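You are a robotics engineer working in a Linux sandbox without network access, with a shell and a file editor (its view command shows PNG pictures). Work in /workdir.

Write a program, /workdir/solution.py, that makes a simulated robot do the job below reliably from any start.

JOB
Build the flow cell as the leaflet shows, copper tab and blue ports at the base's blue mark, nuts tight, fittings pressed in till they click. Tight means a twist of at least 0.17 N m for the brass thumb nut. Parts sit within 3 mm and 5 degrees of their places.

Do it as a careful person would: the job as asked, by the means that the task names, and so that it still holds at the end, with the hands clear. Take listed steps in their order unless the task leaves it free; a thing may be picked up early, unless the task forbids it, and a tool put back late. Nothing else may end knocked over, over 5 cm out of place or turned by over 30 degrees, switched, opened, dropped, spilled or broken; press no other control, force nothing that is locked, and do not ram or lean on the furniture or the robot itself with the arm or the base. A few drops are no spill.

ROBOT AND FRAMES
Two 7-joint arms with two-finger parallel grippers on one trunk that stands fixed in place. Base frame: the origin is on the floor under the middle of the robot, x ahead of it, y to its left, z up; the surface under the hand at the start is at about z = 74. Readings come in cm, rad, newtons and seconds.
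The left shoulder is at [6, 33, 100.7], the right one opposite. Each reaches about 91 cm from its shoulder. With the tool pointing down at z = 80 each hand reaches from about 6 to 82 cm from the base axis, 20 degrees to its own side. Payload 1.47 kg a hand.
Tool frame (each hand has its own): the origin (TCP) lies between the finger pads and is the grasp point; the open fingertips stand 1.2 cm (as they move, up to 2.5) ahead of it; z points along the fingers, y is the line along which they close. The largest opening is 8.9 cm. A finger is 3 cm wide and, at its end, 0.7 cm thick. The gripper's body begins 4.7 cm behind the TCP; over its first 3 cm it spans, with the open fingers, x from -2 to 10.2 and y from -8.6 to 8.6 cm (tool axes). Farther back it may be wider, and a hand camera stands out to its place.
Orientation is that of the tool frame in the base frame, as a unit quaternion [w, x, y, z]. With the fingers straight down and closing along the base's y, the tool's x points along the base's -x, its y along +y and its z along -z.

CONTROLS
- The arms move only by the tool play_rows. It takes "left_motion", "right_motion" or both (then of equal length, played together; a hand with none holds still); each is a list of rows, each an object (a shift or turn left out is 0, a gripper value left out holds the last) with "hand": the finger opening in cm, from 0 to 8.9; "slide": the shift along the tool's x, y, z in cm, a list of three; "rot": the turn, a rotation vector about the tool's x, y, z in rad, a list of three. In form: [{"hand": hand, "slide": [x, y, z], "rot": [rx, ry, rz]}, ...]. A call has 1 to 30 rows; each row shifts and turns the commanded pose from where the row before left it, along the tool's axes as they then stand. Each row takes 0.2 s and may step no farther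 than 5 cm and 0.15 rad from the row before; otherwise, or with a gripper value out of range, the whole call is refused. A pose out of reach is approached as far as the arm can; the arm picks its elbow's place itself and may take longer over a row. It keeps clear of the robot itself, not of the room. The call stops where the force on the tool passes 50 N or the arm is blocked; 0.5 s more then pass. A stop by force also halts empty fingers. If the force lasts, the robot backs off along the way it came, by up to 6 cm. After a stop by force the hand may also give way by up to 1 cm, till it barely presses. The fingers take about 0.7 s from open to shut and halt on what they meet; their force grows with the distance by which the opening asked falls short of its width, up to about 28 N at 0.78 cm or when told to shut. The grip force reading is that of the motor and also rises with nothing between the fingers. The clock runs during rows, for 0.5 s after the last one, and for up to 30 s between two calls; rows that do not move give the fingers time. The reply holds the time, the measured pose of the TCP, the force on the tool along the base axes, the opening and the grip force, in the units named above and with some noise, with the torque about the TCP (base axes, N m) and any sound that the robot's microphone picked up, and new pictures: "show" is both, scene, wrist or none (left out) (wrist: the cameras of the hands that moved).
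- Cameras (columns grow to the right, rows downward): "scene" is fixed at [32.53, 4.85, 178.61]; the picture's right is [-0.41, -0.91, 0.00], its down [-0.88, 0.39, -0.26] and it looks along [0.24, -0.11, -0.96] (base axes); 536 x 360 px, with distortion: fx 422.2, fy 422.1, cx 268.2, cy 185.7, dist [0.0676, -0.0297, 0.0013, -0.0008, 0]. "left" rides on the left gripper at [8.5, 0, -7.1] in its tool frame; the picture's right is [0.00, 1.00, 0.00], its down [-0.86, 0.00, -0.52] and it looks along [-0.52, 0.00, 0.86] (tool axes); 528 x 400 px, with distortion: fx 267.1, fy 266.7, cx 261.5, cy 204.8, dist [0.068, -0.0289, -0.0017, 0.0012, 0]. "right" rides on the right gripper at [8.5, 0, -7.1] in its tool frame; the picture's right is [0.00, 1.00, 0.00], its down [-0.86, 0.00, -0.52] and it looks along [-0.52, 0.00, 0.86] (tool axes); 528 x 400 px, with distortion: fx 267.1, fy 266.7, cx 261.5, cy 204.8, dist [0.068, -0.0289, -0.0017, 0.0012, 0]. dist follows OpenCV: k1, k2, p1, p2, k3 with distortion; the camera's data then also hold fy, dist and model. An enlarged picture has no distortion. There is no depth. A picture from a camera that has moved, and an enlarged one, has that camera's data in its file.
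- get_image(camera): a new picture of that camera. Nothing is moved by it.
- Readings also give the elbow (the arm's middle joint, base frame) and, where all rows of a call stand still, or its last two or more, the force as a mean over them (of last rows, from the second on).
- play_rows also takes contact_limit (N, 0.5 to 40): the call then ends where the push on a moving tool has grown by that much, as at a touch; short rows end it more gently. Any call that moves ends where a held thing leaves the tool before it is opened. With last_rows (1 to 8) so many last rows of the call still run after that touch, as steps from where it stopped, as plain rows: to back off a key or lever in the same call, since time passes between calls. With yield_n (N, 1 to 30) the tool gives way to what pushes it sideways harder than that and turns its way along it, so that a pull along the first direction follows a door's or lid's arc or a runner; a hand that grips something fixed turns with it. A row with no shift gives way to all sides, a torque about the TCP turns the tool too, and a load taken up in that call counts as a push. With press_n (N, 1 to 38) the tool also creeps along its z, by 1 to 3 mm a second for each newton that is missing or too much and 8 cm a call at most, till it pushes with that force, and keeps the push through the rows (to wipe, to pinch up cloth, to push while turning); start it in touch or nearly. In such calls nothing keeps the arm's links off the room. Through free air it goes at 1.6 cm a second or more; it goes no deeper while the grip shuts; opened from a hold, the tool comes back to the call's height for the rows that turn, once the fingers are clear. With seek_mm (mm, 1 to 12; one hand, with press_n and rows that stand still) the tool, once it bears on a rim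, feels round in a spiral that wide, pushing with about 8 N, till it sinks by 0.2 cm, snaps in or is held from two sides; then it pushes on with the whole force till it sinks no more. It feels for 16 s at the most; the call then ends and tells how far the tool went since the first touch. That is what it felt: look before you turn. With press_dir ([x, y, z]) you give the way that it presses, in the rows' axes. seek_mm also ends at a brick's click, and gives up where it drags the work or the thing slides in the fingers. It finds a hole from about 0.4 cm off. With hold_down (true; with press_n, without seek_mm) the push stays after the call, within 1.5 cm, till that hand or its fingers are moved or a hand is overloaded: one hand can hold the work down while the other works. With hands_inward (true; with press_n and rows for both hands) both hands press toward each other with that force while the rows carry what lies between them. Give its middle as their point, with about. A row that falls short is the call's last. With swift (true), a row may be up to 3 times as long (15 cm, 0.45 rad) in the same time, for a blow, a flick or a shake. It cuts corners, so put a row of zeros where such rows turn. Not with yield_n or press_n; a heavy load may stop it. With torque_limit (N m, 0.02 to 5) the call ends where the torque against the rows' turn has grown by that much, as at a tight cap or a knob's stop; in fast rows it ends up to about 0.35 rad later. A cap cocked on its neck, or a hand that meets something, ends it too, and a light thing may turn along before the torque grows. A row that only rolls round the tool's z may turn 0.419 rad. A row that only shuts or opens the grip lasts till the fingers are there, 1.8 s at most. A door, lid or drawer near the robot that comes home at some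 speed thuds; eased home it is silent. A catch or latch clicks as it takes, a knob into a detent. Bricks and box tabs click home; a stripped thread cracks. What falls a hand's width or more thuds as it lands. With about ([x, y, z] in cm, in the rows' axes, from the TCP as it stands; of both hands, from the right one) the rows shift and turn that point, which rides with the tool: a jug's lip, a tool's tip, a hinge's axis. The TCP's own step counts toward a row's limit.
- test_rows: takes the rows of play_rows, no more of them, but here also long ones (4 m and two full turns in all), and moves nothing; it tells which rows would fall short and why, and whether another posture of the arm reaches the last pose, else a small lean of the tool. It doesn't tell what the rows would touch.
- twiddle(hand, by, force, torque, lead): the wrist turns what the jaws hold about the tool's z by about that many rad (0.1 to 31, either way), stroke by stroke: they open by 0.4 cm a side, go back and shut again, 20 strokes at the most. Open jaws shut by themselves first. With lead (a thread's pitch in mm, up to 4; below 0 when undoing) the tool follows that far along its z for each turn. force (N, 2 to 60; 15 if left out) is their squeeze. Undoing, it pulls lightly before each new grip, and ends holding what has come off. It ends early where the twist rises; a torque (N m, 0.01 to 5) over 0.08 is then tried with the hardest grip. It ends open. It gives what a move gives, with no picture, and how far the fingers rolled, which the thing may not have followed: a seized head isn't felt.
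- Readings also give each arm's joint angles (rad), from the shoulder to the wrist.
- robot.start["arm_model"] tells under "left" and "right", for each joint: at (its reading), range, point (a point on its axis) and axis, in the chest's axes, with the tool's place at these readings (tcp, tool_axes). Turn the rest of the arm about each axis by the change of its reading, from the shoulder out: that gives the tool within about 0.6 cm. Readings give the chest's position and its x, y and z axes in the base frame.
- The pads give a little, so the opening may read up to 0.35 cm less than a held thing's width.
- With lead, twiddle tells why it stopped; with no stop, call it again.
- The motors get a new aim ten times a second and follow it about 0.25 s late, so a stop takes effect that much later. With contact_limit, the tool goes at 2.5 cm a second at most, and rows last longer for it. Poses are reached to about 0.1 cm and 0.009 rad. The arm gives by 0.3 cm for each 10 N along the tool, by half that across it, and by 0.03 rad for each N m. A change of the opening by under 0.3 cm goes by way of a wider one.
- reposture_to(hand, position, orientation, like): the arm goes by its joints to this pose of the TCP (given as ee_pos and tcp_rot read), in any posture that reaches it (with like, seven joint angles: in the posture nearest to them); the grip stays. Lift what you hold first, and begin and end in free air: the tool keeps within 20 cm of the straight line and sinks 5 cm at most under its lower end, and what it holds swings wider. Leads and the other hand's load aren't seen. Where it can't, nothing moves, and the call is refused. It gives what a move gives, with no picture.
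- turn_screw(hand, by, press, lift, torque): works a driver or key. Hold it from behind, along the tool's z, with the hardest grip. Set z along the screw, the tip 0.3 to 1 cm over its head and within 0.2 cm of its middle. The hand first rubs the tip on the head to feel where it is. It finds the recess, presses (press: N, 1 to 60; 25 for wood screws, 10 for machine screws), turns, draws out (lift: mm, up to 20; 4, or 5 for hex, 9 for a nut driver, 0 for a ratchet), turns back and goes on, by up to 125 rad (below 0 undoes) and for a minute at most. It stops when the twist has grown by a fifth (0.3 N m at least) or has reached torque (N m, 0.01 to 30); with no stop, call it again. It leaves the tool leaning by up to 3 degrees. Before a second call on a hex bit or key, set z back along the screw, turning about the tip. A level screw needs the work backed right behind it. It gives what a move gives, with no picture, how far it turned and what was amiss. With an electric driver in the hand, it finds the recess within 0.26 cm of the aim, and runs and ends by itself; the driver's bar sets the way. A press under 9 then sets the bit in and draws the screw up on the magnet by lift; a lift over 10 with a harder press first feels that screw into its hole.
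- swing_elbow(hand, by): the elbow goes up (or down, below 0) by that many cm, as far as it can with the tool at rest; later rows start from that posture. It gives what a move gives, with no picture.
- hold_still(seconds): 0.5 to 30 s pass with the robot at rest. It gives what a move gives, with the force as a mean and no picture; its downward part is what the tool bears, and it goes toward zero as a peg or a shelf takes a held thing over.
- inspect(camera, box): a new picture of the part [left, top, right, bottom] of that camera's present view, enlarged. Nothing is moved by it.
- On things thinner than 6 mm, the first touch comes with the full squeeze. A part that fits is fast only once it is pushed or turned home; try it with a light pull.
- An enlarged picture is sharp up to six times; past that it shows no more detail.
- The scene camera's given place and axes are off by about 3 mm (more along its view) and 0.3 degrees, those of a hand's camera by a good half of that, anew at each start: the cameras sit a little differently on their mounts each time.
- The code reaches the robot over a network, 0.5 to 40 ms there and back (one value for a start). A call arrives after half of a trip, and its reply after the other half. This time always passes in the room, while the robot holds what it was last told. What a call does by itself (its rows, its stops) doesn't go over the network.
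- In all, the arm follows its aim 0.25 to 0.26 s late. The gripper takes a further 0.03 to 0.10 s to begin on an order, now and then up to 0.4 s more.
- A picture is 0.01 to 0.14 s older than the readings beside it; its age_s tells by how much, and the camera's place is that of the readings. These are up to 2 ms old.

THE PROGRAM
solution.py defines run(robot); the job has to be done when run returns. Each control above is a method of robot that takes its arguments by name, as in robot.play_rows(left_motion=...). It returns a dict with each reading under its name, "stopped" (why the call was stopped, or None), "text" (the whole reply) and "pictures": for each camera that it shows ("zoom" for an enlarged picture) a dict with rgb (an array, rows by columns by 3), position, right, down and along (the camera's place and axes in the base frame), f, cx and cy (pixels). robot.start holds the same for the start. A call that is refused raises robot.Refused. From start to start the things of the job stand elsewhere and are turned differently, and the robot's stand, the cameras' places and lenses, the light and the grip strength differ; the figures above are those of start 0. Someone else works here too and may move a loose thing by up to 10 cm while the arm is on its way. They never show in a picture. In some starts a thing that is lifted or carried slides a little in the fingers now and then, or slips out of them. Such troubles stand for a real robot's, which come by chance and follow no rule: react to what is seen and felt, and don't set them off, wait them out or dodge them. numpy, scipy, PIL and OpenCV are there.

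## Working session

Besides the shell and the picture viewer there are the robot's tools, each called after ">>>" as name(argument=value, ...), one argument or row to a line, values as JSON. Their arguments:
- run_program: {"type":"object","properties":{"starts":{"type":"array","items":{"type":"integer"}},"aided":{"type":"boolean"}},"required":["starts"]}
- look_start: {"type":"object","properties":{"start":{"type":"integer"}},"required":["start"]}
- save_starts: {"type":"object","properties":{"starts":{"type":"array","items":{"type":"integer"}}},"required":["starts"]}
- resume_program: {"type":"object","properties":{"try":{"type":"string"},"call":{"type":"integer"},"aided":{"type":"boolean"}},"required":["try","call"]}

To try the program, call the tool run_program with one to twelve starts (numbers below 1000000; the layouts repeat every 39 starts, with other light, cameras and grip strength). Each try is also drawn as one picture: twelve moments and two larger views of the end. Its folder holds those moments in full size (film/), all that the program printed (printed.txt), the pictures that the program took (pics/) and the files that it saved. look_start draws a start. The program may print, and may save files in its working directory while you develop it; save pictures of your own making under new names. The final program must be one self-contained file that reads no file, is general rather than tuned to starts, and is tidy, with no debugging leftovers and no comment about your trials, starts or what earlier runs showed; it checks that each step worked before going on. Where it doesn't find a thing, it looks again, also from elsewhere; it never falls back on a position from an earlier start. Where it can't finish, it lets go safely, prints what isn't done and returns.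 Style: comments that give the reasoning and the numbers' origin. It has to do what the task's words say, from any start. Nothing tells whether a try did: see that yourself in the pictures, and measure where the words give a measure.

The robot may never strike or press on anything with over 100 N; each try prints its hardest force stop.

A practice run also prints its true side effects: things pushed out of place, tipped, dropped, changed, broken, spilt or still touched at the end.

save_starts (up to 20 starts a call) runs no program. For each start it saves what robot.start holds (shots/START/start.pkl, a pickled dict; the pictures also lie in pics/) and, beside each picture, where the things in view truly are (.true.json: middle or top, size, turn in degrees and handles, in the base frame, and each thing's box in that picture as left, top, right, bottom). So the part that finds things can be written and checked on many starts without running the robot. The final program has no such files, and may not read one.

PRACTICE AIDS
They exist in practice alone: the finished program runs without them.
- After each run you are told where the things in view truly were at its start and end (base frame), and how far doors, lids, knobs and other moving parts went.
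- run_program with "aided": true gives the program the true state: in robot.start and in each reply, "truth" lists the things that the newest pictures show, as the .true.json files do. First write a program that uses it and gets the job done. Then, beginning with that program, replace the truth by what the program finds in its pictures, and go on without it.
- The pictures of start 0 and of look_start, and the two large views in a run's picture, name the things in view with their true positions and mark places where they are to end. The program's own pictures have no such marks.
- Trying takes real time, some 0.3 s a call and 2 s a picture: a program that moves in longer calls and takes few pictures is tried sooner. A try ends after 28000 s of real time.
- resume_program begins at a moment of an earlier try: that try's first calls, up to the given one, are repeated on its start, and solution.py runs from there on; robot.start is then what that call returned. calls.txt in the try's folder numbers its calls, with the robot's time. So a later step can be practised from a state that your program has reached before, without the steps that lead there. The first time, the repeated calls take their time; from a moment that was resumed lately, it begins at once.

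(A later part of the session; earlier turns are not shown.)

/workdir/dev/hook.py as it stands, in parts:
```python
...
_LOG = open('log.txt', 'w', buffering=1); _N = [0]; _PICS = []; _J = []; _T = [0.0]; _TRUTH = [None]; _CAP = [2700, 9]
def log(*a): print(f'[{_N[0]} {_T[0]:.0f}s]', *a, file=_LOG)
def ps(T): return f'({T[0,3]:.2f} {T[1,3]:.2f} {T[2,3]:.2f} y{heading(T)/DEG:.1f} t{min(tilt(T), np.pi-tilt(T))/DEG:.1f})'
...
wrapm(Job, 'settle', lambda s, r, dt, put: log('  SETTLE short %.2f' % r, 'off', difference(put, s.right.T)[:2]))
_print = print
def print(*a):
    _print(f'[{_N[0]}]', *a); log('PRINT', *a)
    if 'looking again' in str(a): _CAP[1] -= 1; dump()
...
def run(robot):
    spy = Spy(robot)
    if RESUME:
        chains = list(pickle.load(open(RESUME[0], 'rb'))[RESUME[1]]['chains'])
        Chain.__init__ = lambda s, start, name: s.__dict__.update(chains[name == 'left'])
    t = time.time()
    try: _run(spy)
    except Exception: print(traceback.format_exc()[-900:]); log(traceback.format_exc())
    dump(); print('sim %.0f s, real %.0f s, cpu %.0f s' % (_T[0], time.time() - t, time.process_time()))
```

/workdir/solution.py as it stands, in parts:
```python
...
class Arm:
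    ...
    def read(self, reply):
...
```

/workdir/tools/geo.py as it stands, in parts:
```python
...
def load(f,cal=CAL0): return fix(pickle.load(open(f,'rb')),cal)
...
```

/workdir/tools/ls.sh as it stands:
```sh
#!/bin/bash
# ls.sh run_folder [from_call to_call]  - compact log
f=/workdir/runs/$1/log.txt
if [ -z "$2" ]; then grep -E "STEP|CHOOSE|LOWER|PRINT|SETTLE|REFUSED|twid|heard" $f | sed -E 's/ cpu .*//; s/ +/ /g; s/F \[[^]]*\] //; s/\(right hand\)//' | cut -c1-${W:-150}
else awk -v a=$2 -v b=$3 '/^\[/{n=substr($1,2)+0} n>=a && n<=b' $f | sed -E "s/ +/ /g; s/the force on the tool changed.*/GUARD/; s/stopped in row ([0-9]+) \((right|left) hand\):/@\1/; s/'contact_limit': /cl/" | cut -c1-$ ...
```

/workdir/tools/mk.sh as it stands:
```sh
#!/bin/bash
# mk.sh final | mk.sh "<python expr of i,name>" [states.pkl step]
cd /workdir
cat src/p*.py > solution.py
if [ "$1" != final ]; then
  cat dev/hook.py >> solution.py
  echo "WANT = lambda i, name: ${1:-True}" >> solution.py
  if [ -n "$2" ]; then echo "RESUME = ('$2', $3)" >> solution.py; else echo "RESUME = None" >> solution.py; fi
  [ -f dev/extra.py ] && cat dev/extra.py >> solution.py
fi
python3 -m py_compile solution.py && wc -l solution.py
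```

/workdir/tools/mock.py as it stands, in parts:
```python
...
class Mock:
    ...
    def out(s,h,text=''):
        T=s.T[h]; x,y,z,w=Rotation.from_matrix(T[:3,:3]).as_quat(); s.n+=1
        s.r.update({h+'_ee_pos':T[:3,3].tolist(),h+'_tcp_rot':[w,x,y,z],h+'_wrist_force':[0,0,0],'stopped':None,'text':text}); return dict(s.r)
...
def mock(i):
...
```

```bash
cd /workdir; python3 - <<'E'
s=open('/workdir/dev/hook.py').read()
s=s.replace("_print = print\n","").replace("def log(*a): print(","_print = print\ndef log(*a): _print(")
s=s.replace("print(traceback.format_exc()[-900:]); log(traceback.format_exc())","_print(traceback.format_exc()[-250:]); log(traceback.format_exc())")
open('/workdir/dev/hook.py','w').write(s)
E
cat > tools/smoke.py <<'E'
# runs the built solution.py against the kinematic mock with recorded pictures; only shows crashes
exec(open('/workdir/tools/mock.py').read().split("def mock(i)")[0])
import runpy,os,shutil
os.makedirs('/tmp/smoke',exist_ok=True); os.chdir('/tmp/smoke')
st=pickle.load(open('/workdir/shots/0/start.pkl','rb')); st.setdefault('stopped',None); st.setdefault('text','')
P=pickle.load(open('/workdir/runs/021_start0/pics.pkl','rb'))
class M(Mock):
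    k=0
    def inspect(s,camera,box):
        p=dict(P[s.k]); s.k+=1; p['rgb']=cv2.imdecode(p['rgb'],1)
        if s.k>int(sys.argv[1]): raise RuntimeError('smoke test ends here')
        return dict(s.out(camera),pictures={'zoom':p})
runpy.run_path('/workdir/solution.py')['run'](M(st))
E
tools/mk.sh True; time python3 tools/smoke.py 19 2>&1 | tail -8; grep -c . /tmp/smoke/log.txt; grep -E "STEP|LOWER|SETTLE" /tmp/smoke/log.txt | head
```

```text
1802 solution.py
[54] the copper cathode does not sit in the fingers as it should; looking again
~~~~~~~~~~~^^^^^
  File "/workdir/tools/smoke.py", line 11, in inspect
    if s.k>int(sys.argv[1]): raise RuntimeError('smoke test ends here')
                             ^^^^^^^^^^^^^^^^^^^^^^^^^^^^^^^^^^^^^^^^^^
RuntimeError: smoke test ends here

[54] sim 0 s, real 34 s, cpu 49 s
113
[29 0s] STEP 0 bring the base within reach
[29 0s] STEP 1 stack the copper cathode
[44 0s]   LOWER short -0.35 off [-0.  0.]
real	0m35.385s
user	0m48.198s
sys	0m1.049s
```

>>> run_program(
  starts=[0,1,5,6,8,9,11,12,15,16,18,19],
  aided=true,
)

```text
start 0: the program ran to its end; ended at 2069 s after 818 calls; force stops 0; side effects: none; picture: runs/024_start0/film.png
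truly, at the start (base frame, cm): cell base middle [58.4, -12.0, 78.2], turned 15.0 degrees; copper cathode middle [46.8, 16.8, 75.6], turned -177.0 degrees; black gasket middle [48.5, 8.9, 75.6], turned -177.0 degrees; white flow frame middle [69.7, 2.1, 75.9], turned 3.0 degrees; black gasket middle [59.4, 1.5, 75.6], turned 3.0 degrees; orange membrane middle [58.9, 9.5, 75.6], turned 3.0 degrees; black gasket middle [69.3, 10.1, 75.6], turned 3.0 degrees; white flow frame middle [49.0, 0.9, 75.9], turned -177.0 degrees; black gasket middle [58.4, 17.5, 75.6], turned 3.0 degrees; titanium anode middle [70.0, 18.2, 75.6], turned 3.0 degrees; carbon felt pad middle [49.4, -41.2, 74.5], turned -83.0 degrees; cell end plate middle [37.9, -22.1, 74.7], turned 92.0 degrees; brass thumb nut middle [45.7, -13.1, 74.8], turned 9.0 degrees; brass thumb nut middle [53.5, -22.2, 74.8], turned 69.0 degrees; brass thumb nut middle [64.1, -25.1, 74.8], turned 36.0 degrees; brass thumb nut middle [55.8, -39.1, 74.8], turned 66.0 degrees
truly, at the end (base frame, cm): cell base middle [63.0, -8.1, 78.2], turned 6.0 degrees; copper cathode middle [61.8, -8.2, 76.1], turned -174.0 degrees; black gasket middle [63.0, -8.1, 76.4], turned -175.0 degrees; white flow frame middle [63.1, -8.1, 78.6], turned 6.0 degrees; black gasket middle [63.0, -8.1, 77.5], turned 6.0 degrees; orange membrane middle [63.0, -8.1, 77.8], turned 6.0 degrees; black gasket middle [63.0, -8.1, 79.2], turned 6.0 degrees; white flow frame middle [63.0, -8.1, 77.0], turned -175.0 degrees; black gasket middle [63.1, -8.0, 78.1], turned 6.0 degrees; titanium anode middle [64.3, -7.9, 79.5], turned 6.0 degrees; cell end plate middle [63.1, -8.1, 80.3], turned 6.0 degrees; brass thumb nut middle [58.8, -11.5, 81.8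], turned 177.0 degrees; brass thumb nut middle [58.2, -5.5, 81.8], turned -8.0 degrees; brass thumb nut middle [67.9, -10.6, 81.8], turned -123.0 degrees; brass thumb nut middle [67.3, -4.6, 81.8], turned 90.0 degrees; blue hose fitting middle [72.1, -9.0, 75.8], turned -163.0 degrees
[79] the felt pad has slid in the fingers; looking again
[337] the thumb nut has slid in the fingers; looking again
[414] the base is not where it was; looking again
[466] the thumb nut has slid in the fingers; looking again
[529] the fingers closed to 1.64 cm on the thumb nut; looking again
[764] there is no room to grasp the blue fitting; looking again
[777] there is no room to grasp the blue fitting; looking again
[790] there is no room to grasp the blue fitting; looking again
[803] there is no room to grasp the blue fitting; looking again
[816] there is no room to grasp the blue fitting; looking again
          ~~~~~~~~~~~~~~~~~~~~~~~~~~~~^^^^^^^^^^^^^
  File "solution.py", line 1737, in f
    if _T[0] > _CAP[0] or _CAP[1] < 0: raise RuntimeError('dev cap')
                                       ^^^^^^^^^^^^^^^^^^^^^^^^^^^^^
RuntimeError: dev cap

[816] sim 2069 s, real 4125 s, cpu 398 s

start 1: the program ran to its end; ended at 1920 s after 722 calls; force stops 0; side effects: none; picture: runs/024_start1/film.png
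truly, at the start (base frame, cm): cell base middle [58.6, -14.4, 78.2], turned -47.0 degrees; copper cathode middle [50.4, 15.5, 75.6], turned 176.0 degrees; black gasket middle [51.1, 7.4, 75.6], turned 176.0 degrees; white flow frame middle [71.3, -1.9, 75.9], turned -4.0 degrees; black gasket middle [60.9, -1.2, 75.6], turned -4.0 degrees; orange membrane middle [61.4, 6.8, 75.6], turned -4.0 degrees; black gasket middle [71.8, 6.1, 75.6], turned -4.0 degrees; white flow frame middle [50.6, -0.6, 75.9], turned 176.0 degrees; black gasket middle [61.9, 14.8, 75.6], turned -4.0 degrees; titanium anode middle [73.5, 14.0, 75.6], turned -4.0 degrees; carbon felt pad middle [90.4, -35.9, 74.5], turned -79.0 degrees; cell end plate middle [44.3, -29.9, 74.7], turned 81.0 degrees; brass thumb nut middle [74.0, -16.3, 74.8], turned 48.0 degrees; brass thumb nut middle [57.3, -27.2, 74.8], turned -164.0 degrees; brass thumb nut middle [62.6, -38.3, 74.8], turned 143.0 degrees; brass thumb nut middle [65.6, -33.3, 74.8], turned 50.0 degrees
truly, at the end (base frame, cm): cell base middle [58.3, -14.5, 78.2], turned -47.0 degrees; copper cathode middle [57.5, -13.6, 76.1], turned 133.0 degrees; black gasket middle [58.3, -14.5, 76.4], turned 133.0 degrees; white flow frame middle [58.3, -14.5, 78.6], turned -47.0 degrees; black gasket middle [58.3, -14.5, 77.5], turned -47.0 degrees; orange membrane middle [58.4, -14.5, 77.8], turned -47.0 degrees; black gasket middle [58.3, -14.5, 79.2], turned -46.0 degrees; white flow frame middle [58.3, -14.4, 76.9], turned 133.0 degrees; black gasket middle [58.3, -14.5, 78.1], turned -47.0 degrees; titanium anode middle [59.2, -15.4, 79.5], turned -47.0 degrees; carbon felt pad middle [58.4, -14.5, 76.8], turned 133.0 degrees; cell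 end plate middle [58.3, -14.5, 80.3], turned -47.0 degrees; brass thumb nut middle [57.4, -9.1, 81.8], turned -38.0 degrees; brass thumb nut middle [53.0, -13.2, 81.8], turned 91.0 degrees; brass thumb nut middle [63.6, -15.8, 81.8], turned 34.0 degrees; brass thumb nut middle [59.2, -19.9, 81.8], turned -70.0 degrees
[78] the felt pad cannot be put down as it is held; looking again
[721] The cell is built.
[721] sim 1920 s, real 3616 s, cpu 212 s

start 5: the program ran to its end; ended at 1763 s after 687 calls; force stops 0; side effects: none; picture: runs/024_start5/film.png
truly, at the start (base frame, cm): cell base middle [51.7, -10.4, 78.2], turned 167.0 degrees; copper cathode middle [43.1, 23.6, 75.6], turned 176.0 degrees; black gasket middle [43.8, 15.5, 75.6], turned 176.0 degrees; white flow frame middle [64.0, 6.1, 75.9], turned -4.0 degrees; black gasket middle [53.6, 6.8, 75.6], turned -4.0 degrees; orange membrane middle [54.1, 14.8, 75.6], turned -4.0 degrees; black gasket middle [64.5, 14.1, 75.6], turned -4.0 degrees; white flow frame middle [43.2, 7.5, 75.9], turned 176.0 degrees; black gasket middle [54.7, 22.8, 75.6], turned -4.0 degrees; titanium anode middle [66.3, 22.0, 75.6], turned -4.0 degrees; carbon felt pad middle [56.1, -37.4, 74.5], turned 177.0 degrees; cell end plate middle [50.7, -25.4, 74.7], turned -112.0 degrees; brass thumb nut middle [70.2, -13.8, 74.8], turned -78.0 degrees; brass thumb nut middle [61.2, -22.7, 74.8], turned 69.0 degrees; brass thumb nut middle [60.5, -32.2, 74.8], turned 104.0 degrees; brass thumb nut middle [63.7, -37.1, 74.8], turned 2.0 degrees
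truly, at the end (base frame, cm): cell base middle [51.6, -10.4, 78.2], turned 168.0 degrees; copper cathode middle [52.7, -10.6, 76.1], turned -13.0 degrees; black gasket middle [51.6, -10.4, 76.4], turned 168.0 degrees; white flow frame middle [51.6, -10.3, 78.6], turned -12.0 degrees; black gasket middle [51.6, -10.4, 77.5], turned -12.0 degrees; orange membrane middle [51.6, -10.4, 77.8], turned -12.0 degrees; black gasket middle [51.6, -10.4, 79.2], turned -12.0 degrees; white flow frame middle [51.6, -10.4, 77.0], turned 168.0 degrees; black gasket middle [51.6, -10.4, 78.1], turned -12.0 degrees; titanium anode middle [50.5, -10.1, 79.5], turned 167.0 degrees; cell end plate middle [51.6, -10.4, 80.3], turned 168.0 degrees; brass thumb nut middle [55.4, -14.3, 81.8], turned -67.0 degrees; brass thumb nut middle [46.4, -12.3, 81.8], turned -33.0 degrees; brass thumb nut middle [56.7, -8.4, 81.8], turned 111.0 degrees; brass thumb nut middle [47.7, -6.5, 81.8], turned 155.0 degrees; blue hose fitting middle [53.3, -9.2, 82.1], turned 2.0 degrees
[402] the thumb nut has slid in the fingers; looking again
[686] The cell is built.
[686] sim 1763 s, real 3193 s, cpu 168 s

start 6: the program ran to its end; ended at 843 s after 386 calls; force stops 0; side effects: none; picture: runs/024_start6/film.png
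truly, at the start (base frame, cm): cell base middle [68.0, -6.5, 78.2], turned -179.0 degrees; copper cathode middle [48.1, 18.9, 75.6], turned -174.0 degrees; black gasket middle [50.1, 11.1, 75.6], turned -174.0 degrees; white flow frame middle [71.7, 5.4, 75.9], turned 6.0 degrees; black gasket middle [61.4, 4.3, 75.6], turned 6.0 degrees; orange membrane middle [60.5, 12.2, 75.6], turned 6.0 degrees; black gasket middle [70.8, 13.3, 75.6], turned 6.0 degrees; white flow frame middle [51.0, 3.1, 75.9], turned -174.0 degrees; black gasket middle [59.6, 20.2, 75.6], turned 6.0 degrees; titanium anode middle [71.2, 21.4, 75.6], turned 6.0 degrees; carbon felt pad middle [57.0, -6.1, 74.5], turned -75.0 degrees; cell end plate middle [45.6, -28.6, 74.7], turned 26.0 degrees; brass thumb nut middle [55.5, -17.4, 74.8], turned 126.0 degrees; brass thumb nut middle [58.4, -24.5, 74.8], turned 71.0 degrees; brass thumb nut middle [57.5, -31.6, 74.8], turned 79.0 degrees; brass thumb nut middle [61.6, -38.0, 74.8], turned -57.0 degrees
truly, at the end (base frame, cm): cell base middle [65.9, -9.4, 78.2], turned -179.0 degrees; copper cathode middle [67.1, -9.4, 76.1], turned 1.0 degrees; black gasket middle [65.9, -9.4, 76.4], turned -179.0 degrees; white flow frame middle [65.9, -9.5, 78.6], turned 1.0 degrees; black gasket middle [65.9, -4.7, 75.4], turned 1.0 degrees; orange membrane middle [66.0, -9.4, 77.8], turned 1.0 degrees; black gasket middle [66.0, -9.4, 78.1], turned 1.0 degrees; white flow frame middle [66.0, -9.4, 77.0], turned -179.0 degrees; black gasket middle [65.9, -9.4, 77.5], turned 1.0 degrees; titanium anode middle [71.1, 21.4, 75.6], turned 6.0 degrees; carbon felt pad middle [65.9, -9.5, 76.8], turned 1.0 degrees; cell end plate middle [45.6, -28.6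, 74.7], turned 26.0 degrees; brass thumb nut middle [55.5, -17.4, 74.8], turned 126.0 degrees; brass thumb nut middle [58.4, -24.5, 74.8], turned 71.0 degrees; blue hose fitting middle [63.8, -19.1, 75.8], turned -11.0 degrees; blue hose fitting middle [75.7, -21.3, 75.8], turned 158.0 degrees
[31] the base is out of reach and there is no room to draw it nearer; looking again
[44] the base is out of reach and there is no room to draw it nearer; looking again
[173] the gasket is no longer in the right hand; looking again
[242] there is no room to grasp the gasket; looking again
[331] there is no room to grasp the gasket; looking again
[344] there is no room to grasp the gasket; looking again
[359] there is no room to grasp the gasket; looking again
[372] there is no room to grasp the gasket; looking again
[385] there is no room to grasp the gasket; looking again
[386] Not done: stack the gasket; stack the titanium anode; stack the end plate; screw on nut 1; screw on nut 2; screw on nut 3; screw on nut 4; tighten the nuts; press in a red fitting; press in a red fitting; press in a blue fitting; press in a blue fitting
[386] sim 843 s, real 1407 s, cpu 361 s

start 8: the program ran to its end; ended at 1705 s after 656 calls; force stops 0; side effects: none; picture: runs/024_start8/film.png
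truly, at the start (base frame, cm): cell base middle [67.8, -9.0, 78.2], turned -144.0 degrees; copper cathode middle [43.3, 23.2, 75.6], turned 175.0 degrees; black gasket middle [43.9, 15.2, 75.6], turned 175.0 degrees; white flow frame middle [64.0, 5.6, 75.9], turned -5.0 degrees; black gasket middle [53.6, 6.4, 75.6], turned -5.0 degrees; orange membrane middle [54.3, 14.4, 75.6], turned -5.0 degrees; black gasket middle [64.6, 13.5, 75.6], turned -5.0 degrees; white flow frame middle [43.3, 7.2, 75.9], turned 175.0 degrees; black gasket middle [54.9, 22.3, 75.6], turned -5.0 degrees; titanium anode middle [66.5, 21.4, 75.6], turned -5.0 degrees; carbon felt pad middle [51.1, -41.6, 74.5], turned 103.0 degrees; cell end plate middle [38.0, -16.7, 74.7], turned 88.0 degrees; brass thumb nut middle [52.1, -21.9, 74.8], turned 81.0 degrees; brass thumb nut middle [59.9, -30.9, 74.8], turned 51.0 degrees; brass thumb nut middle [62.0, -37.5, 74.8], turned 82.0 degrees; brass thumb nut middle [47.8, -32.5, 74.8], turned 61.0 degrees
truly, at the end (base frame, cm): cell base middle [65.9, -9.5, 78.2], turned -145.0 degrees; copper cathode middle [67.0, -8.8, 76.1], turned 35.0 degrees; black gasket middle [66.0, -9.5, 76.4], turned -145.0 degrees; white flow frame middle [66.0, -9.5, 78.6], turned 35.0 degrees; black gasket middle [66.0, -9.5, 77.5], turned 35.0 degrees; orange membrane middle [66.0, -9.5, 77.8], turned 35.0 degrees; black gasket middle [65.9, -9.5, 79.2], turned 36.0 degrees; white flow frame middle [66.0, -9.5, 77.0], turned -145.0 degrees; black gasket middle [65.9, -9.5, 78.1], turned 35.0 degrees; titanium anode middle [65.0, -10.2, 79.5], turned -145.0 degrees; cell end plate middle [65.9, -9.5, 80.3], turned -145.0 degrees; brass thumb nut middle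 [63.9, -14.6, 81.8], turned 89.0 degrees; brass thumb nut middle [60.4, -9.7, 81.8], turned -154.0 degrees; brass thumb nut middle [71.4, -9.3, 81.8], turned 134.0 degrees; brass thumb nut middle [68.0, -4.4, 81.8], turned -87.0 degrees; blue hose fitting middle [68.0, -9.9, 81.9], turned 79.0 degrees
[437] the nut turns hard before it is down; looking again
[656] The cell is built.
[656] sim 1705 s, real 3264 s, cpu 149 s

start 9: the program ran to its end; ended at 655 s after 330 calls; force stops 0; side effects: none; picture: runs/024_start9/film.png
truly, at the start (base frame, cm): cell base middle [55.9, -9.0, 78.2], turned 47.0 degrees; copper cathode middle [51.6, 22.6, 75.6], turned 178.0 degrees; black gasket middle [52.6, 14.6, 75.6], turned 178.0 degrees; white flow frame middle [73.1, 6.0, 75.9], turned -2.0 degrees; black gasket middle [62.7, 6.3, 75.6], turned -2.0 degrees; orange membrane middle [63.0, 14.3, 75.6], turned -2.0 degrees; black gasket middle [73.3, 14.0, 75.6], turned -2.0 degrees; white flow frame middle [52.3, 6.6, 75.9], turned 178.0 degrees; black gasket middle [63.2, 22.3, 75.6], turned -2.0 degrees; titanium anode middle [74.8, 22.0, 75.6], turned -2.0 degrees; carbon felt pad middle [72.3, -10.6, 74.5], turned 66.0 degrees; cell end plate middle [39.1, -12.3, 74.7], turned -125.0 degrees; brass thumb nut middle [52.8, -20.6, 74.8], turned 106.0 degrees; brass thumb nut middle [58.5, -21.3, 74.8], turned -63.0 degrees; brass thumb nut middle [63.8, -24.9, 74.8], turned 52.0 degrees; brass thumb nut middle [51.2, -31.4, 74.8], turned 142.0 degrees
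truly, at the end (base frame, cm): cell base middle [55.9, -9.0, 78.2], turned 47.0 degrees; copper cathode middle [55.1, -9.9, 76.1], turned -133.0 degrees; black gasket middle [55.9, -9.0, 76.4], turned -133.0 degrees; white flow frame middle [55.9, -9.1, 78.6], turned 47.0 degrees; black gasket middle [55.9, -9.0, 77.5], turned 47.0 degrees; orange membrane middle [55.9, -9.0, 77.8], turned 47.0 degrees; black gasket middle [55.9, -9.0, 79.2], turned 47.0 degrees; white flow frame middle [55.9, -9.0, 77.0], turned -133.0 degrees; black gasket middle [55.9, -9.0, 78.1], turned 47.0 degrees; titanium anode middle [74.8, 22.0, 75.6], turned -2.0 degrees; carbon felt pad middle [55.9, -8.9, 76.8], turned 47.0 degrees; cell end plate middle [39.1, -12.3, 74.7], turned -125.0 degrees; brass thumb nut middle [52.8, -20.6, 74.8], turned 106.0 degrees; brass thumb nut middle [58.5, -21.3, 74.8], turned -63.0 degrees; brass thumb nut middle [63.8, -24.9, 74.8], turned 52.0 degrees; brass thumb nut middle [51.2, -31.4, 74.8], turned 142.0 degrees
[275] there is no room to grasp the titanium anode; looking again
[288] there is no room to grasp the titanium anode; looking again
[301] there is no room to grasp the titanium anode; looking again
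[316] there is no room to grasp the titanium anode; looking again
[329] there is no room to grasp the titanium anode; looking again
[330] Not done: stack the titanium anode; stack the end plate; screw on nut 1; screw on nut 2; screw on nut 3; screw on nut 4; tighten the nuts; press in a red fitting; press in a red fitting; press in a blue fitting; press in a blue fitting
[330] sim 655 s, real 1053 s, cpu 200 s

start 11: the program ran to its end; ended at 1873 s after 721 calls; force stops 0; side effects: none; picture: runs/024_start11/film.png
truly, at the start (base frame, cm): cell base middle [67.4, -9.3, 78.2], turned 157.0 degrees; copper cathode middle [47.3, 21.3, 75.6], turned -176.0 degrees; black gasket middle [49.0, 13.4, 75.6], turned -176.0 degrees; white flow frame middle [70.2, 6.7, 75.9], turned 4.0 degrees; black gasket middle [59.9, 6.1, 75.6], turned 4.0 degrees; orange membrane middle [59.4, 14.0, 75.6], turned 4.0 degrees; black gasket middle [69.7, 14.7, 75.6], turned 4.0 degrees; white flow frame middle [49.5, 5.4, 75.9], turned -176.0 degrees; black gasket middle [58.8, 22.0, 75.6], turned 4.0 degrees; titanium anode middle [70.4, 22.8, 75.6], turned 4.0 degrees; carbon felt pad middle [50.2, -28.1, 74.5], turned -15.0 degrees; cell end plate middle [48.9, -8.7, 74.7], turned 105.0 degrees; brass thumb nut middle [54.2, -22.6, 74.8], turned 19.0 degrees; brass thumb nut middle [62.1, -21.9, 74.8], turned 57.0 degrees; brass thumb nut middle [56.5, -29.2, 74.8], turned -106.0 degrees; brass thumb nut middle [56.2, -41.2, 74.8], turned 100.0 degrees
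truly, at the end (base frame, cm): cell base middle [65.9, -9.7, 78.2], turned 157.0 degrees; copper cathode middle [67.0, -10.2, 76.1], turned -22.0 degrees; black gasket middle [65.9, -9.7, 76.4], turned 157.0 degrees; white flow frame middle [65.9, -9.7, 78.6], turned -23.0 degrees; black gasket middle [65.9, -9.7, 77.5], turned -23.0 degrees; orange membrane middle [65.9, -9.7, 77.8], turned -23.0 degrees; black gasket middle [65.9, -9.7, 79.2], turned -23.0 degrees; white flow frame middle [65.9, -9.7, 77.0], turned 157.0 degrees; black gasket middle [65.9, -9.7, 78.1], turned -23.0 degrees; titanium anode middle [64.8, -9.2, 79.5], turned 157.0 degrees; cell end plate middle [65.9, -9.7, 80.3], turned 158.0 degrees; brass thumb nut middle [71.3, -8.7, 81.8], turned -132.0 degrees; brass thumb nut middle [69.0, -14.3, 81.8], turned 13.0 degrees; brass thumb nut middle [60.5, -10.7, 81.8], turned -118.0 degrees; brass thumb nut middle [62.8, -5.2, 81.8], turned -75.0 degrees; blue hose fitting middle [66.7, -11.6, 81.9], turned 158.0 degrees
[719] The cell is built.
[719] sim 1873 s, real 3537 s, cpu 171 s

start 12: the program ran to its end; ended at 601 s after 283 calls; force stops 0; side effects: none; picture: runs/024_start12/film.png
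truly, at the start (base frame, cm): cell base middle [62.0, -20.8, 78.2], turned -91.0 degrees; copper cathode middle [45.5, 8.0, 75.6], turned -167.0 degrees; black gasket middle [48.4, 0.5, 75.6], turned -167.0 degrees; white flow frame middle [70.5, -2.8, 75.9], turned 13.0 degrees; black gasket middle [60.3, -5.1, 75.6], turned 13.0 degrees; orange membrane middle [58.6, 2.7, 75.6], turned 13.0 degrees; black gasket middle [68.7, 5.0, 75.6], turned 13.0 degrees; white flow frame middle [50.2, -7.3, 75.9], turned -167.0 degrees; black gasket middle [56.8, 10.5, 75.6], turned 13.0 degrees; titanium anode middle [68.1, 13.1, 75.6], turned 13.0 degrees; carbon felt pad middle [52.7, -42.8, 74.5], turned 46.0 degrees; cell end plate middle [44.9, -23.6, 74.7], turned -68.0 degrees; brass thumb nut middle [68.7, -30.4, 74.8], turned 4.0 degrees; brass thumb nut middle [62.8, -32.5, 74.8], turned 79.0 degrees; brass thumb nut middle [66.9, -37.3, 74.8], turned 98.0 degrees; brass thumb nut middle [82.3, -44.1, 74.8], turned 67.0 degrees
truly, at the end (base frame, cm): cell base middle [62.1, -20.8, 78.2], turned -91.0 degrees; copper cathode middle [62.1, -19.6, 76.1], turned 89.0 degrees; black gasket middle [53.9, -20.6, 74.1], turned -92.0 degrees; white flow frame middle [62.1, -20.8, 78.6], turned 89.0 degrees; black gasket middle [62.1, -20.8, 76.4], turned 89.0 degrees; orange membrane middle [62.1, -20.8, 77.8], turned 89.0 degrees; black gasket middle [62.1, -20.8, 78.1], turned 90.0 degrees; white flow frame middle [62.1, -20.8, 77.0], turned -91.0 degrees; black gasket middle [62.1, -20.8, 77.5], turned 89.0 degrees; titanium anode middle [68.1, 13.1, 75.6], turned 13.0 degrees; cell end plate middle [44.9, -23.6, 74.7], turned -68.0 degrees; brass thumb nut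 middle [68.7, -30.4, 74.8], turned 4.0 degrees; brass thumb nut middle [62.8, -32.5, 74.8], turned 79.0 degrees; brass thumb nut middle [66.9, -37.3, 74.8], turned 98.0 degrees; brass thumb nut middle [82.3, -44.1, 74.8], turned 67.0 degrees; blue hose fitting middle [77.4, -20.9, 75.8], turned -89.0 degrees
[61] the gasket is no longer in the right hand; looking again
[141] the gasket is no longer in the right hand; looking again
[230] there is no room to grasp the gasket; looking again
[243] there is no room to grasp the gasket; looking again
[256] there is no room to grasp the gasket; looking again
[269] there is no room to grasp the gasket; looking again
[282] there is no room to grasp the gasket; looking again
[283] Not done: stack the gasket; stack the titanium anode; stack the end plate; screw on nut 1; screw on nut 2; screw on nut 3; screw on nut 4; tighten the nuts; press in a red fitting; press in a red fitting; press in a blue fitting; press in a blue fitting
[283] sim 601 s, real 1020 s, cpu 233 s

start 15: the program ran to its end; ended at 1754 s after 758 calls; force stops 0; side effects: none; picture: runs/024_start15/film.png
truly, at the start (base frame, cm): cell base middle [60.6, -13.4, 78.2], turned -93.0 degrees; copper cathode middle [53.3, 22.5, 75.6], turned 173.0 degrees; black gasket middle [53.5, 14.4, 75.6], turned 173.0 degrees; white flow frame middle [73.1, 3.8, 75.9], turned -7.0 degrees; black gasket middle [62.8, 5.1, 75.6], turned -7.0 degrees; orange membrane middle [63.8, 13.1, 75.6], turned -7.0 degrees; black gasket middle [74.1, 11.7, 75.6], turned -7.0 degrees; white flow frame middle [52.5, 6.5, 75.9], turned 173.0 degrees; black gasket middle [64.8, 21.0, 75.6], turned -7.0 degrees; titanium anode middle [76.3, 19.5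, 75.6], turned -7.0 degrees; carbon felt pad middle [53.9, -43.0, 74.5], turned -96.0 degrees; cell end plate middle [40.3, -22.8, 74.7], turned -130.0 degrees; brass thumb nut middle [58.3, -3.5, 74.8], turned -141.0 degrees; brass thumb nut middle [58.4, -26.5, 74.8], turned 64.0 degrees; brass thumb nut middle [70.3, -31.6, 74.8], turned -159.0 degrees; brass thumb nut middle [62.8, -35.5, 74.8], turned 96.0 degrees
truly, at the end (base frame, cm): cell base middle [60.6, -13.5, 78.2], turned -93.0 degrees; copper cathode middle [60.7, -12.3, 76.1], turned 87.0 degrees; black gasket middle [60.7, -13.4, 76.4], turned -93.0 degrees; white flow frame middle [60.7, -13.4, 78.7], turned 87.0 degrees; black gasket middle [60.7, -13.4, 77.5], turned 87.0 degrees; orange membrane middle [60.7, -13.4, 77.8], turned 87.0 degrees; black gasket middle [60.6, -13.4, 79.2], turned 87.0 degrees; white flow frame middle [60.7, -13.4, 77.0], turned -93.0 degrees; black gasket middle [60.7, -13.4, 78.1], turned 87.0 degrees; titanium anode middle [60.6, -14.7, 79.5], turned -93.0 degrees; cell end plate middle [60.7, -13.5, 80.4], turned -93.0 degrees; brass thumb nut middle [57.4, -17.9, 82.1], turned 16.0 degrees; brass thumb nut middle [57.9, -8.7, 82.0], turned -56.0 degrees; brass thumb nut middle [51.9, -24.0, 74.8], turned -178.0 degrees; brass thumb nut middle [63.4, -18.2, 81.9], turned 28.0 degrees; blue hose fitting middle [70.8, -18.0, 75.8], turned -105.0 degrees
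[55] the fingers closed to 4.24 cm on the copper cathode; looking again
[497] the nut is not on its rod; looking again
[551] the thumb nut does not go into its place; looking again
[622] the thumb nut does not go into its place; looking again
[683] the thumb nut does not go into its place; looking again
[748] the thumb nut does not go into its place; looking again
[758] Not done: screw on nut 3; screw on nut 4; tighten the nuts; press in a red fitting; press in a red fitting; press in a blue fitting; press in a blue fitting
[758] sim 1754 s, real 4183 s, cpu 244 s

start 16: the program ran to its end; ended at 2700 s after 950 calls; force stops 0; side effects: none; picture: runs/024_start16/film.png
truly, at the start (base frame, cm): cell base middle [63.8, -20.6, 78.2], turned 144.0 degrees; copper cathode middle [50.1, 9.7, 75.6], turned -180.0 degrees; black gasket middle [51.3, 1.7, 75.6], turned -180.0 degrees; white flow frame middle [72.1, -6.2, 75.9], turned 0.0 degrees; black gasket middle [61.7, -6.3, 75.6], turned 0.0 degrees; orange membrane middle [61.7, 1.7, 75.6], turned 0.0 degrees; black gasket middle [72.1, 1.8, 75.6], turned 0.0 degrees; white flow frame middle [51.3, -6.3, 75.9], turned -180.0 degrees; black gasket middle [61.7, 9.7, 75.6], turned 0.0 degrees; titanium anode middle [73.3, 9.8, 75.6], turned 0.0 degrees; carbon felt pad middle [54.5, -34.8, 74.5], turned -52.0 degrees; cell end plate middle [40.8, -26.7, 74.7], turned 61.0 degrees; brass thumb nut middle [60.2, -34.9, 74.8], turned 130.0 degrees; brass thumb nut middle [57.0, -43.7, 74.8], turned 88.0 degrees; brass thumb nut middle [40.6, -40.8, 74.8], turned 29.0 degrees; brass thumb nut middle [74.5, -50.6, 74.8], turned 147.0 degrees
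truly, at the end (base frame, cm): cell base middle [63.8, -20.9, 78.2], turned 145.0 degrees; copper cathode middle [64.8, -21.6, 76.1], turned -35.0 degrees; black gasket middle [63.9, -20.9, 76.4], turned 145.0 degrees; white flow frame middle [63.8, -21.0, 78.6], turned -35.0 degrees; black gasket middle [63.8, -20.9, 77.5], turned -35.0 degrees; orange membrane middle [63.9, -20.9, 77.8], turned -35.0 degrees; black gasket middle [63.8, -20.9, 79.2], turned -35.0 degrees; white flow frame middle [63.8, -20.9, 77.0], turned 145.0 degrees; black gasket middle [63.8, -20.9, 78.1], turned -35.0 degrees; titanium anode middle [62.9, -20.2, 79.5], turned 145.0 degrees; carbon felt pad middle [63.9, -20.9, 76.8], turned -36.0 degrees; cell end plate middle [63.8, -20.9, 80.3], turned 145.0 degrees; brass thumb nut middle [61.7, -15.8, 81.8], turned -96.0 degrees; brass thumb nut middle [58.3, -20.7, 81.8], turned -40.0 degrees; brass thumb nut middle [69.3, -21.1, 81.8], turned 40.0 degrees; brass thumb nut middle [65.8, -26.0, 81.8], turned -14.0 degrees
[364] the thumb nut is no longer in the right hand; looking again
[423] the thumb nut does not go into its place; looking again
[489] the thumb nut does not go into its place; looking again
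[552] the thumb nut does not go into its place; looking again
[620] the thumb nut is no longer in the right hand; looking again
[834] the nuts do not get tight; looking again
          ~~~~~~~~~~~~~~~~~~~~~~~~~~~~^^^^^^^^^^^^^
  File "solution.py", line 1737, in f
    if _T[0] > _CAP[0] or _CAP[1] < 0: raise RuntimeError('dev cap')
                                       ^^^^^^^^^^^^^^^^^^^^^^^^^^^^^
RuntimeError: dev cap

[950] sim 2700 s, real 4760 s, cpu 253 s

start 18: the program ran to its end; ended at 1772 s after 695 calls; force stops 0; side effects: none; picture: runs/024_start18/film.png
truly, at the start (base frame, cm): cell base middle [53.8, -11.3, 78.2], turned 4.0 degrees; copper cathode middle [54.9, 17.9, 75.6], turned 177.0 degrees; black gasket middle [55.7, 9.8, 75.6], turned 177.0 degrees; white flow frame middle [76.1, 0.8, 75.9], turned -3.0 degrees; black gasket middle [65.7, 1.3, 75.6], turned -3.0 degrees; orange membrane middle [66.1, 9.3, 75.6], turned -3.0 degrees; black gasket middle [76.5, 8.8, 75.6], turned -3.0 degrees; white flow frame middle [55.3, 1.8, 75.9], turned 177.0 degrees; black gasket middle [66.5, 17.3, 75.6], turned -3.0 degrees; titanium anode middle [78.1, 16.7, 75.6], turned -3.0 degrees; carbon felt pad middle [52.5, -41.3, 74.5], turned 9.0 degrees; cell end plate middle [45.3, -27.1, 74.7], turned 150.0 degrees; brass thumb nut middle [76.9, -12.8, 74.8], turned -58.0 degrees; brass thumb nut middle [62.8, -25.2, 74.8], turned 15.0 degrees; brass thumb nut middle [67.4, -40.6, 74.8], turned 71.0 degrees; brass thumb nut middle [75.9, -50.2, 74.8], turned 64.0 degrees
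truly, at the end (base frame, cm): cell base middle [53.7, -11.3, 78.2], turned 4.0 degrees; copper cathode middle [52.6, -11.4, 76.1], turned -176.0 degrees; black gasket middle [53.8, -11.4, 76.4], turned -176.0 degrees; white flow frame middle [53.8, -11.4, 78.6], turned 4.0 degrees; black gasket middle [53.8, -11.3, 77.5], turned 5.0 degrees; orange membrane middle [53.8, -11.3, 77.8], turned 5.0 degrees; black gasket middle [53.8, -11.3, 79.2], turned 4.0 degrees; white flow frame middle [53.8, -11.4, 77.0], turned -176.0 degrees; black gasket middle [53.8, -11.4, 78.1], turned 4.0 degrees; titanium anode middle [55.0, -11.2, 79.5], turned 4.0 degrees; cell end plate middle [53.8, -11.3, 80.3], turned 5.0 degrees; brass thumb nut middle [58.6, -14.0, 81.8], turned -146.0 degrees; brass thumb nut middle [49.4, -14.7, 81.8], turned -93.0 degrees; brass thumb nut middle [58.1, -8.0, 81.8], turned 137.0 degrees; brass thumb nut middle [48.9, -8.7, 81.9], turned 43.0 degrees; blue hose fitting middle [52.5, -13.0, 81.9], turned -176.0 degrees
[20] the apparatus was not found; looking again
[633] the blue fitting has slid in the fingers; looking again
[695] The cell is built.
[695] sim 1772 s, real 3359 s, cpu 173 s

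start 19: the program ran to its end; ended at 1597 s after 659 calls; force stops 0; side effects: none; picture: runs/024_start19/film.png
truly, at the start (base frame, cm): cell base middle [57.3, -14.9, 78.2], turned -9.0 degrees; copper cathode middle [43.4, 22.3, 75.6], turned 173.0 degrees; black gasket middle [43.7, 14.2, 75.6], turned 173.0 degrees; white flow frame middle [63.4, 3.8, 75.9], turned -7.0 degrees; black gasket middle [53.1, 5.0, 75.6], turned -7.0 degrees; orange membrane middle [54.0, 13.0, 75.6], turned -7.0 degrees; black gasket middle [64.4, 11.7, 75.6], turned -7.0 degrees; white flow frame middle [42.8, 6.2, 75.9], turned 173.0 degrees; black gasket middle [55.0, 20.9, 75.6], turned -7.0 degrees; titanium anode middle [66.5, 19.6, 75.6], turned -7.0 degrees; carbon felt pad middle [38.9, -30.3, 74.5], turned 80.0 degrees; cell end plate middle [39.5, -14.3, 74.7], turned -105.0 degrees; brass thumb nut middle [64.5, -5.2, 74.8], turned -171.0 degrees; brass thumb nut middle [62.0, -29.2, 74.8], turned -30.0 degrees; brass thumb nut middle [45.2, -27.1, 74.8], turned 55.0 degrees; brass thumb nut middle [52.6, -34.2, 74.8], turned 124.0 degrees
truly, at the end (base frame, cm): cell base middle [57.4, -14.9, 78.2], turned -9.0 degrees; copper cathode middle [56.2, -14.7, 76.1], turned 172.0 degrees; black gasket middle [57.4, -14.9, 76.4], turned 171.0 degrees; white flow frame middle [57.3, -14.9, 78.7], turned -9.0 degrees; black gasket middle [57.4, -14.9, 77.5], turned -8.0 degrees; orange membrane middle [57.4, -14.9, 77.8], turned -8.0 degrees; black gasket middle [57.4, -14.9, 79.2], turned -9.0 degrees; white flow frame middle [57.4, -14.9, 77.0], turned 172.0 degrees; black gasket middle [57.4, -14.9, 78.1], turned -8.0 degrees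; titanium anode middle [58.5, -15.1, 79.5], turned -8.0 degrees; cell end plate middle [57.4, -14.9, 80.4], turned -9.0 degrees; brass thumb nut middle [60.0, -28.1, 74.8], turned 135.0 degrees; brass thumb nut middle [61.5, -18.5, 82.1], turned -24.0 degrees; brass thumb nut middle [52.4, -17.2, 81.9], turned -86.0 degrees; brass thumb nut middle [62.4, -12.6, 82.0], turned -97.0 degrees; blue hose fitting middle [72.8, -19.6, 75.8], turned 127.0 degrees
[253] the titanium anode is no longer in the left hand; looking again
[404] the nut is not on its rod; looking again
[459] the thumb nut does not go into its place; looking again
[521] the thumb nut does not go into its place; looking again
[588] the thumb nut does not go into its place; looking again
[649] the thumb nut does not go into its place; looking again
[659] Not done: screw on nut 3; screw on nut 4; tighten the nuts; press in a red fitting; press in a red fitting; press in a blue fitting; press in a blue fitting
[659] sim 1597 s, real 3939 s, cpu 231 s
```

```bash
cd /workdir; for s in 15 19 16; do echo == $s; tools/ls.sh 024_start$s | awk '/STEP 12/{p=1} p' | grep -v CHOOSE | sed -E 's/q3.*fingers//; s/stopped: the twist.*/TQ/; s/ w [0-9.]+//' | head -${N:-42} | cut -c1-75 | paste - - | cut -c1-160; done
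```

```text
== 15
[399 718s] STEP 12 screw on nut 1	[414 742s] LOWER short -0.01 off [-0.07 -0.02]
[422 812s] twid r 0 [57.87, -8.62, 84.18]  rolled: 19.024 strokes: 7	[430 854s] twid r 0 [57.86, -8.65, 83.91]  rolled: 8.36 strokes: 4
[434 861s] STEP 13 screw on nut 2	[449 883s] LOWER short -0.01 off [-0.03 -0.01]
[457 954s] twid r 0 [63.32, -18.17, 84.0]  rolled: 18.85 strokes: 7	[465 1017s] twid r 0 [63.37, -18.27, 84.01]  rolled: 14.12 strokes: 6
[469 1024s] STEP 14 screw on nut 3	[484 1047s] LOWER short 0.00 off [-0.13 0.04]
[493 1120s] twid r 0 [57.37, -17.91, 84.2]  rolled: 19.024 strokes: 7	[497 1128s] PRINT the nut is not on its rod; looking again
[510 1141s] STEP 14 screw on nut 3	[523 1174s] LOWER short 1.23 off [0.07 0.06]
[524 1176s] SETTLE short 1.23 off [0.04 0.05]	[531 1183s] LOWER short 1.30 off [ 0. -0.04]
[532 1185s] SETTLE short 1.29 off [-0.01 -0.04]	[534 1204s] SETTLE short 1.23 off [-0.17 0.22]
[539 1210s] LOWER short 1.27 off [ 0.05 -0.05]	[540 1212s] SETTLE short 1.27 off [ 0.08 -0.04]
[542 1231s] SETTLE short 1.27 off [ 0.05 -0.19]	[547 1236s] LOWER short 1.29 off [-0.06 0.02]
[548 1238s] SETTLE short 1.29 off [-0.03 0.01]	[550 1257s] SETTLE short 1.26 off [-0.17 -0.03]
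[551 1259s] PRINT the thumb nut does not go into its place; looking again	[581 1298s] STEP 14 screw on nut 3
[594 1338s] LOWER short 1.34 off [ 0.02 -0.03]	[595 1340s] SETTLE short 1.34 off [-0. -0.03]
[602 1348s] LOWER short 1.31 off [0.02 0.03]	[603 1350s] SETTLE short 1.31 off [0.03 0.04]
[605 1369s] SETTLE short 1.30 off [-0.03 -0.11]	[610 1374s] LOWER short 1.30 off [0. 0.05]
[611 1376s] SETTLE short 1.30 off [0.03 0.07]	[613 1395s] SETTLE short 1.30 off [-0.1 0.08]
[618 1401s] LOWER short 1.30 off [0.11 0.09]	[619 1403s] SETTLE short 1.30 off [0.1 0.09]
[621 1422s] SETTLE short 1.29 off [-0.19 0.14]	[622 1423s] PRINT the thumb nut does not go into its place; looking again
[644 1454s] STEP 14 screw on nut 3	[657 1498s] LOWER short 1.30 off [ 0.02 -0.03]
[658 1500s] SETTLE short 1.29 off [ 0.04 -0.04]	[663 1505s] LOWER short 1.26 off [0.06 0.03]
== 19
[307 545s] STEP 12 screw on nut 1	[322 570s] LOWER short 0.00 off [-0.05 0.03]
[330 641s] twid r 0 [52.31, -17.16, 84.31]  rolled: 18.5 strokes: 7	[338 714s] twid r 0 [52.24, -17.19, 84.1]  rolled: 15.586 strokes: 7
[342 719s] STEP 13 screw on nut 2	[357 741s] LOWER short 0.05 off [-0.02 0.02]
[365 812s] twid r 0 [62.36, -12.64, 84.11]  rolled: 19.024 strokes: 7	[373 864s] twid r 0 [62.31, -12.63, 83.97]  rolled: 10.332 strokes: 5
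[377 870s] STEP 14 screw on nut 3	[392 893s] LOWER short 0.01 off [-0.04 0.02]
[400 965s] twid r 0 [61.46, -18.6, 83.96]  rolled: 19.024 strokes: 7	[404 973s] PRINT the nut is not on its rod; looking again
[417 986s] STEP 14 screw on nut 3	[430 1019s] LOWER short 1.35 off [ 0.07 -0.06]
[431 1021s] SETTLE short 1.33 off [ 0.07 -0.06]	[436 1027s] LOWER short 1.38 off [-0.01 0.02]
[437 1029s] SETTLE short 1.37 off [-0.03 0.01]	[439 1048s] SETTLE short 1.33 off [-0.29 0.18]
[444 1053s] LOWER short 1.37 off [ 0.02 -0. ]	[445 1056s] SETTLE short 1.37 off [ 0.03 -0.01]
[448 1077s] SETTLE short 1.16 off [ 0.04 -0.04]	[454 1083s] LOWER short 1.43 off [0.06 0.02]
[455 1085s] SETTLE short 1.42 off [0.06 0.02]	[457 1104s] SETTLE short 1.42 off [-0.04 -0.01]
[459 1106s] PRINT the thumb nut does not go into its place; looking again	[481 1137s] STEP 14 screw on nut 3
[494 1173s] LOWER short 1.28 off [0.01 0.02]	[495 1175s] SETTLE short 1.28 off [-0. 0.03]
[500 1181s] LOWER short 1.30 off [0.02 0.04]	[501 1183s] SETTLE short 1.29 off [0.03 0.04]
[503 1202s] SETTLE short 1.30 off [-0.21 0.16]	[508 1208s] LOWER short 1.28 off [-0. 0.02]
[509 1210s] SETTLE short 1.28 off [0.01 0.03]	[511 1229s] SETTLE short 1.25 off [-0.1 -0.08]
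[517 1236s] LOWER short 1.24 off [0.02 0.02]	[518 1238s] SETTLE short 1.24 off [0.08 0.02]
[520 1257s] SETTLE short 1.25 off [ 0.04 -0.13]	[521 1259s] PRINT the thumb nut does not go into its place; looking again
[545 1292s] STEP 14 screw on nut 3	[558 1329s] LOWER short 1.35 off [ 0.01 -0.01]
[559 1331s] SETTLE short 1.35 off [ 0.01 -0.01]	[564 1337s] LOWER short 1.33 off [-0.01 -0.01]
== 16
[278 470s] STEP 12 screw on nut 1	[293 497s] LOWER short 0.04 off [-0.03 -0.02]
[301 568s] twid r 0 [69.32, -20.93, 84.22]  rolled: 18.675 strokes: 7	[309 632s] twid r 0 [69.39, -20.94, 83.96]  rolled: 14.416 strokes: 6
[313 638s] STEP 13 screw on nut 2	[328 662s] LOWER short 0.04 off [-0.06 0.05]
[336 733s] twid r 0 [58.4, -20.41, 84.14]  rolled: 18.5 strokes: 7	[344 797s] twid r 0 [58.34, -20.52, 84.05]  rolled: 15.045 strokes: 6
[352 839s] twid r 0 [58.39, -20.44, 84.09]  rolled: 5.271 strokes: 4 stoppe	[356 847s] STEP 14 screw on nut 3
[364 862s] PRINT the thumb nut is no longer in the right hand; looking agai	[378 875s] STEP 14 screw on nut 3
[393 912s] LOWER short -0.43 off [-0.02 0.01]	[404 925s] LOWER short -0.38 off [ 0.01 -0.02]
[412 935s] LOWER short -0.37 off [ 0.01 -0.01]	[421 946s] LOWER short -0.37 off [-0.02 0.04]
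[423 948s] PRINT the thumb nut does not go into its place; looking again	[445 977s] STEP 14 screw on nut 3
[460 1013s] LOWER short -0.28 off [-0. 0.01]	[471 1026s] LOWER short -0.34 off [ 0. -0.04]
[479 1035s] LOWER short -0.35 off [-0.01 -0.01]	[487 1045s] LOWER short -0.44 off [-0. 0.]
[489 1048s] PRINT the thumb nut does not go into its place; looking again	[511 1077s] STEP 14 screw on nut 3
[526 1113s] LOWER short -0.39 off [-0.03 0.02]	[534 1122s] LOWER short -0.32 off [-0.01 -0.04]
[542 1132s] LOWER short -0.40 off [-0.1 -0.05]	[550 1142s] LOWER short -0.33 off [-0.06 0.03]
[552 1144s] PRINT the thumb nut does not go into its place; looking again	[574 1174s] STEP 14 screw on nut 3
[590 1211s] LOWER short -0.29 off [-0.01 -0.04]	[598 1221s] LOWER short -0.39 off [-0.04 0.01]
[606 1232s] LOWER short 0.22 off [0.31 0.01]	[608 1234s] SETTLE short 0.01 off [0.21 0.01]
[612 1238s] STEP 15 screw on nut 4	[620 1254s] PRINT the thumb nut is no longer in the right hand; looking aga
[635 1268s] STEP 15 screw on nut 4	[651 1306s] LOWER short 0.11 off [0.01 0.02]
[653 1309s] SETTLE short -0.08 off [ 0.11 -0. ]	[662 1382s] twid r 0 [65.77, -25.88, 84.29]  rolled: 18.85 strokes: 7
[670 1445s] twid r 0 [65.8, -25.88, 83.93]  rolled: 13.893 strokes: 6	[674 1452s] STEP 16 tighten the nuts
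```

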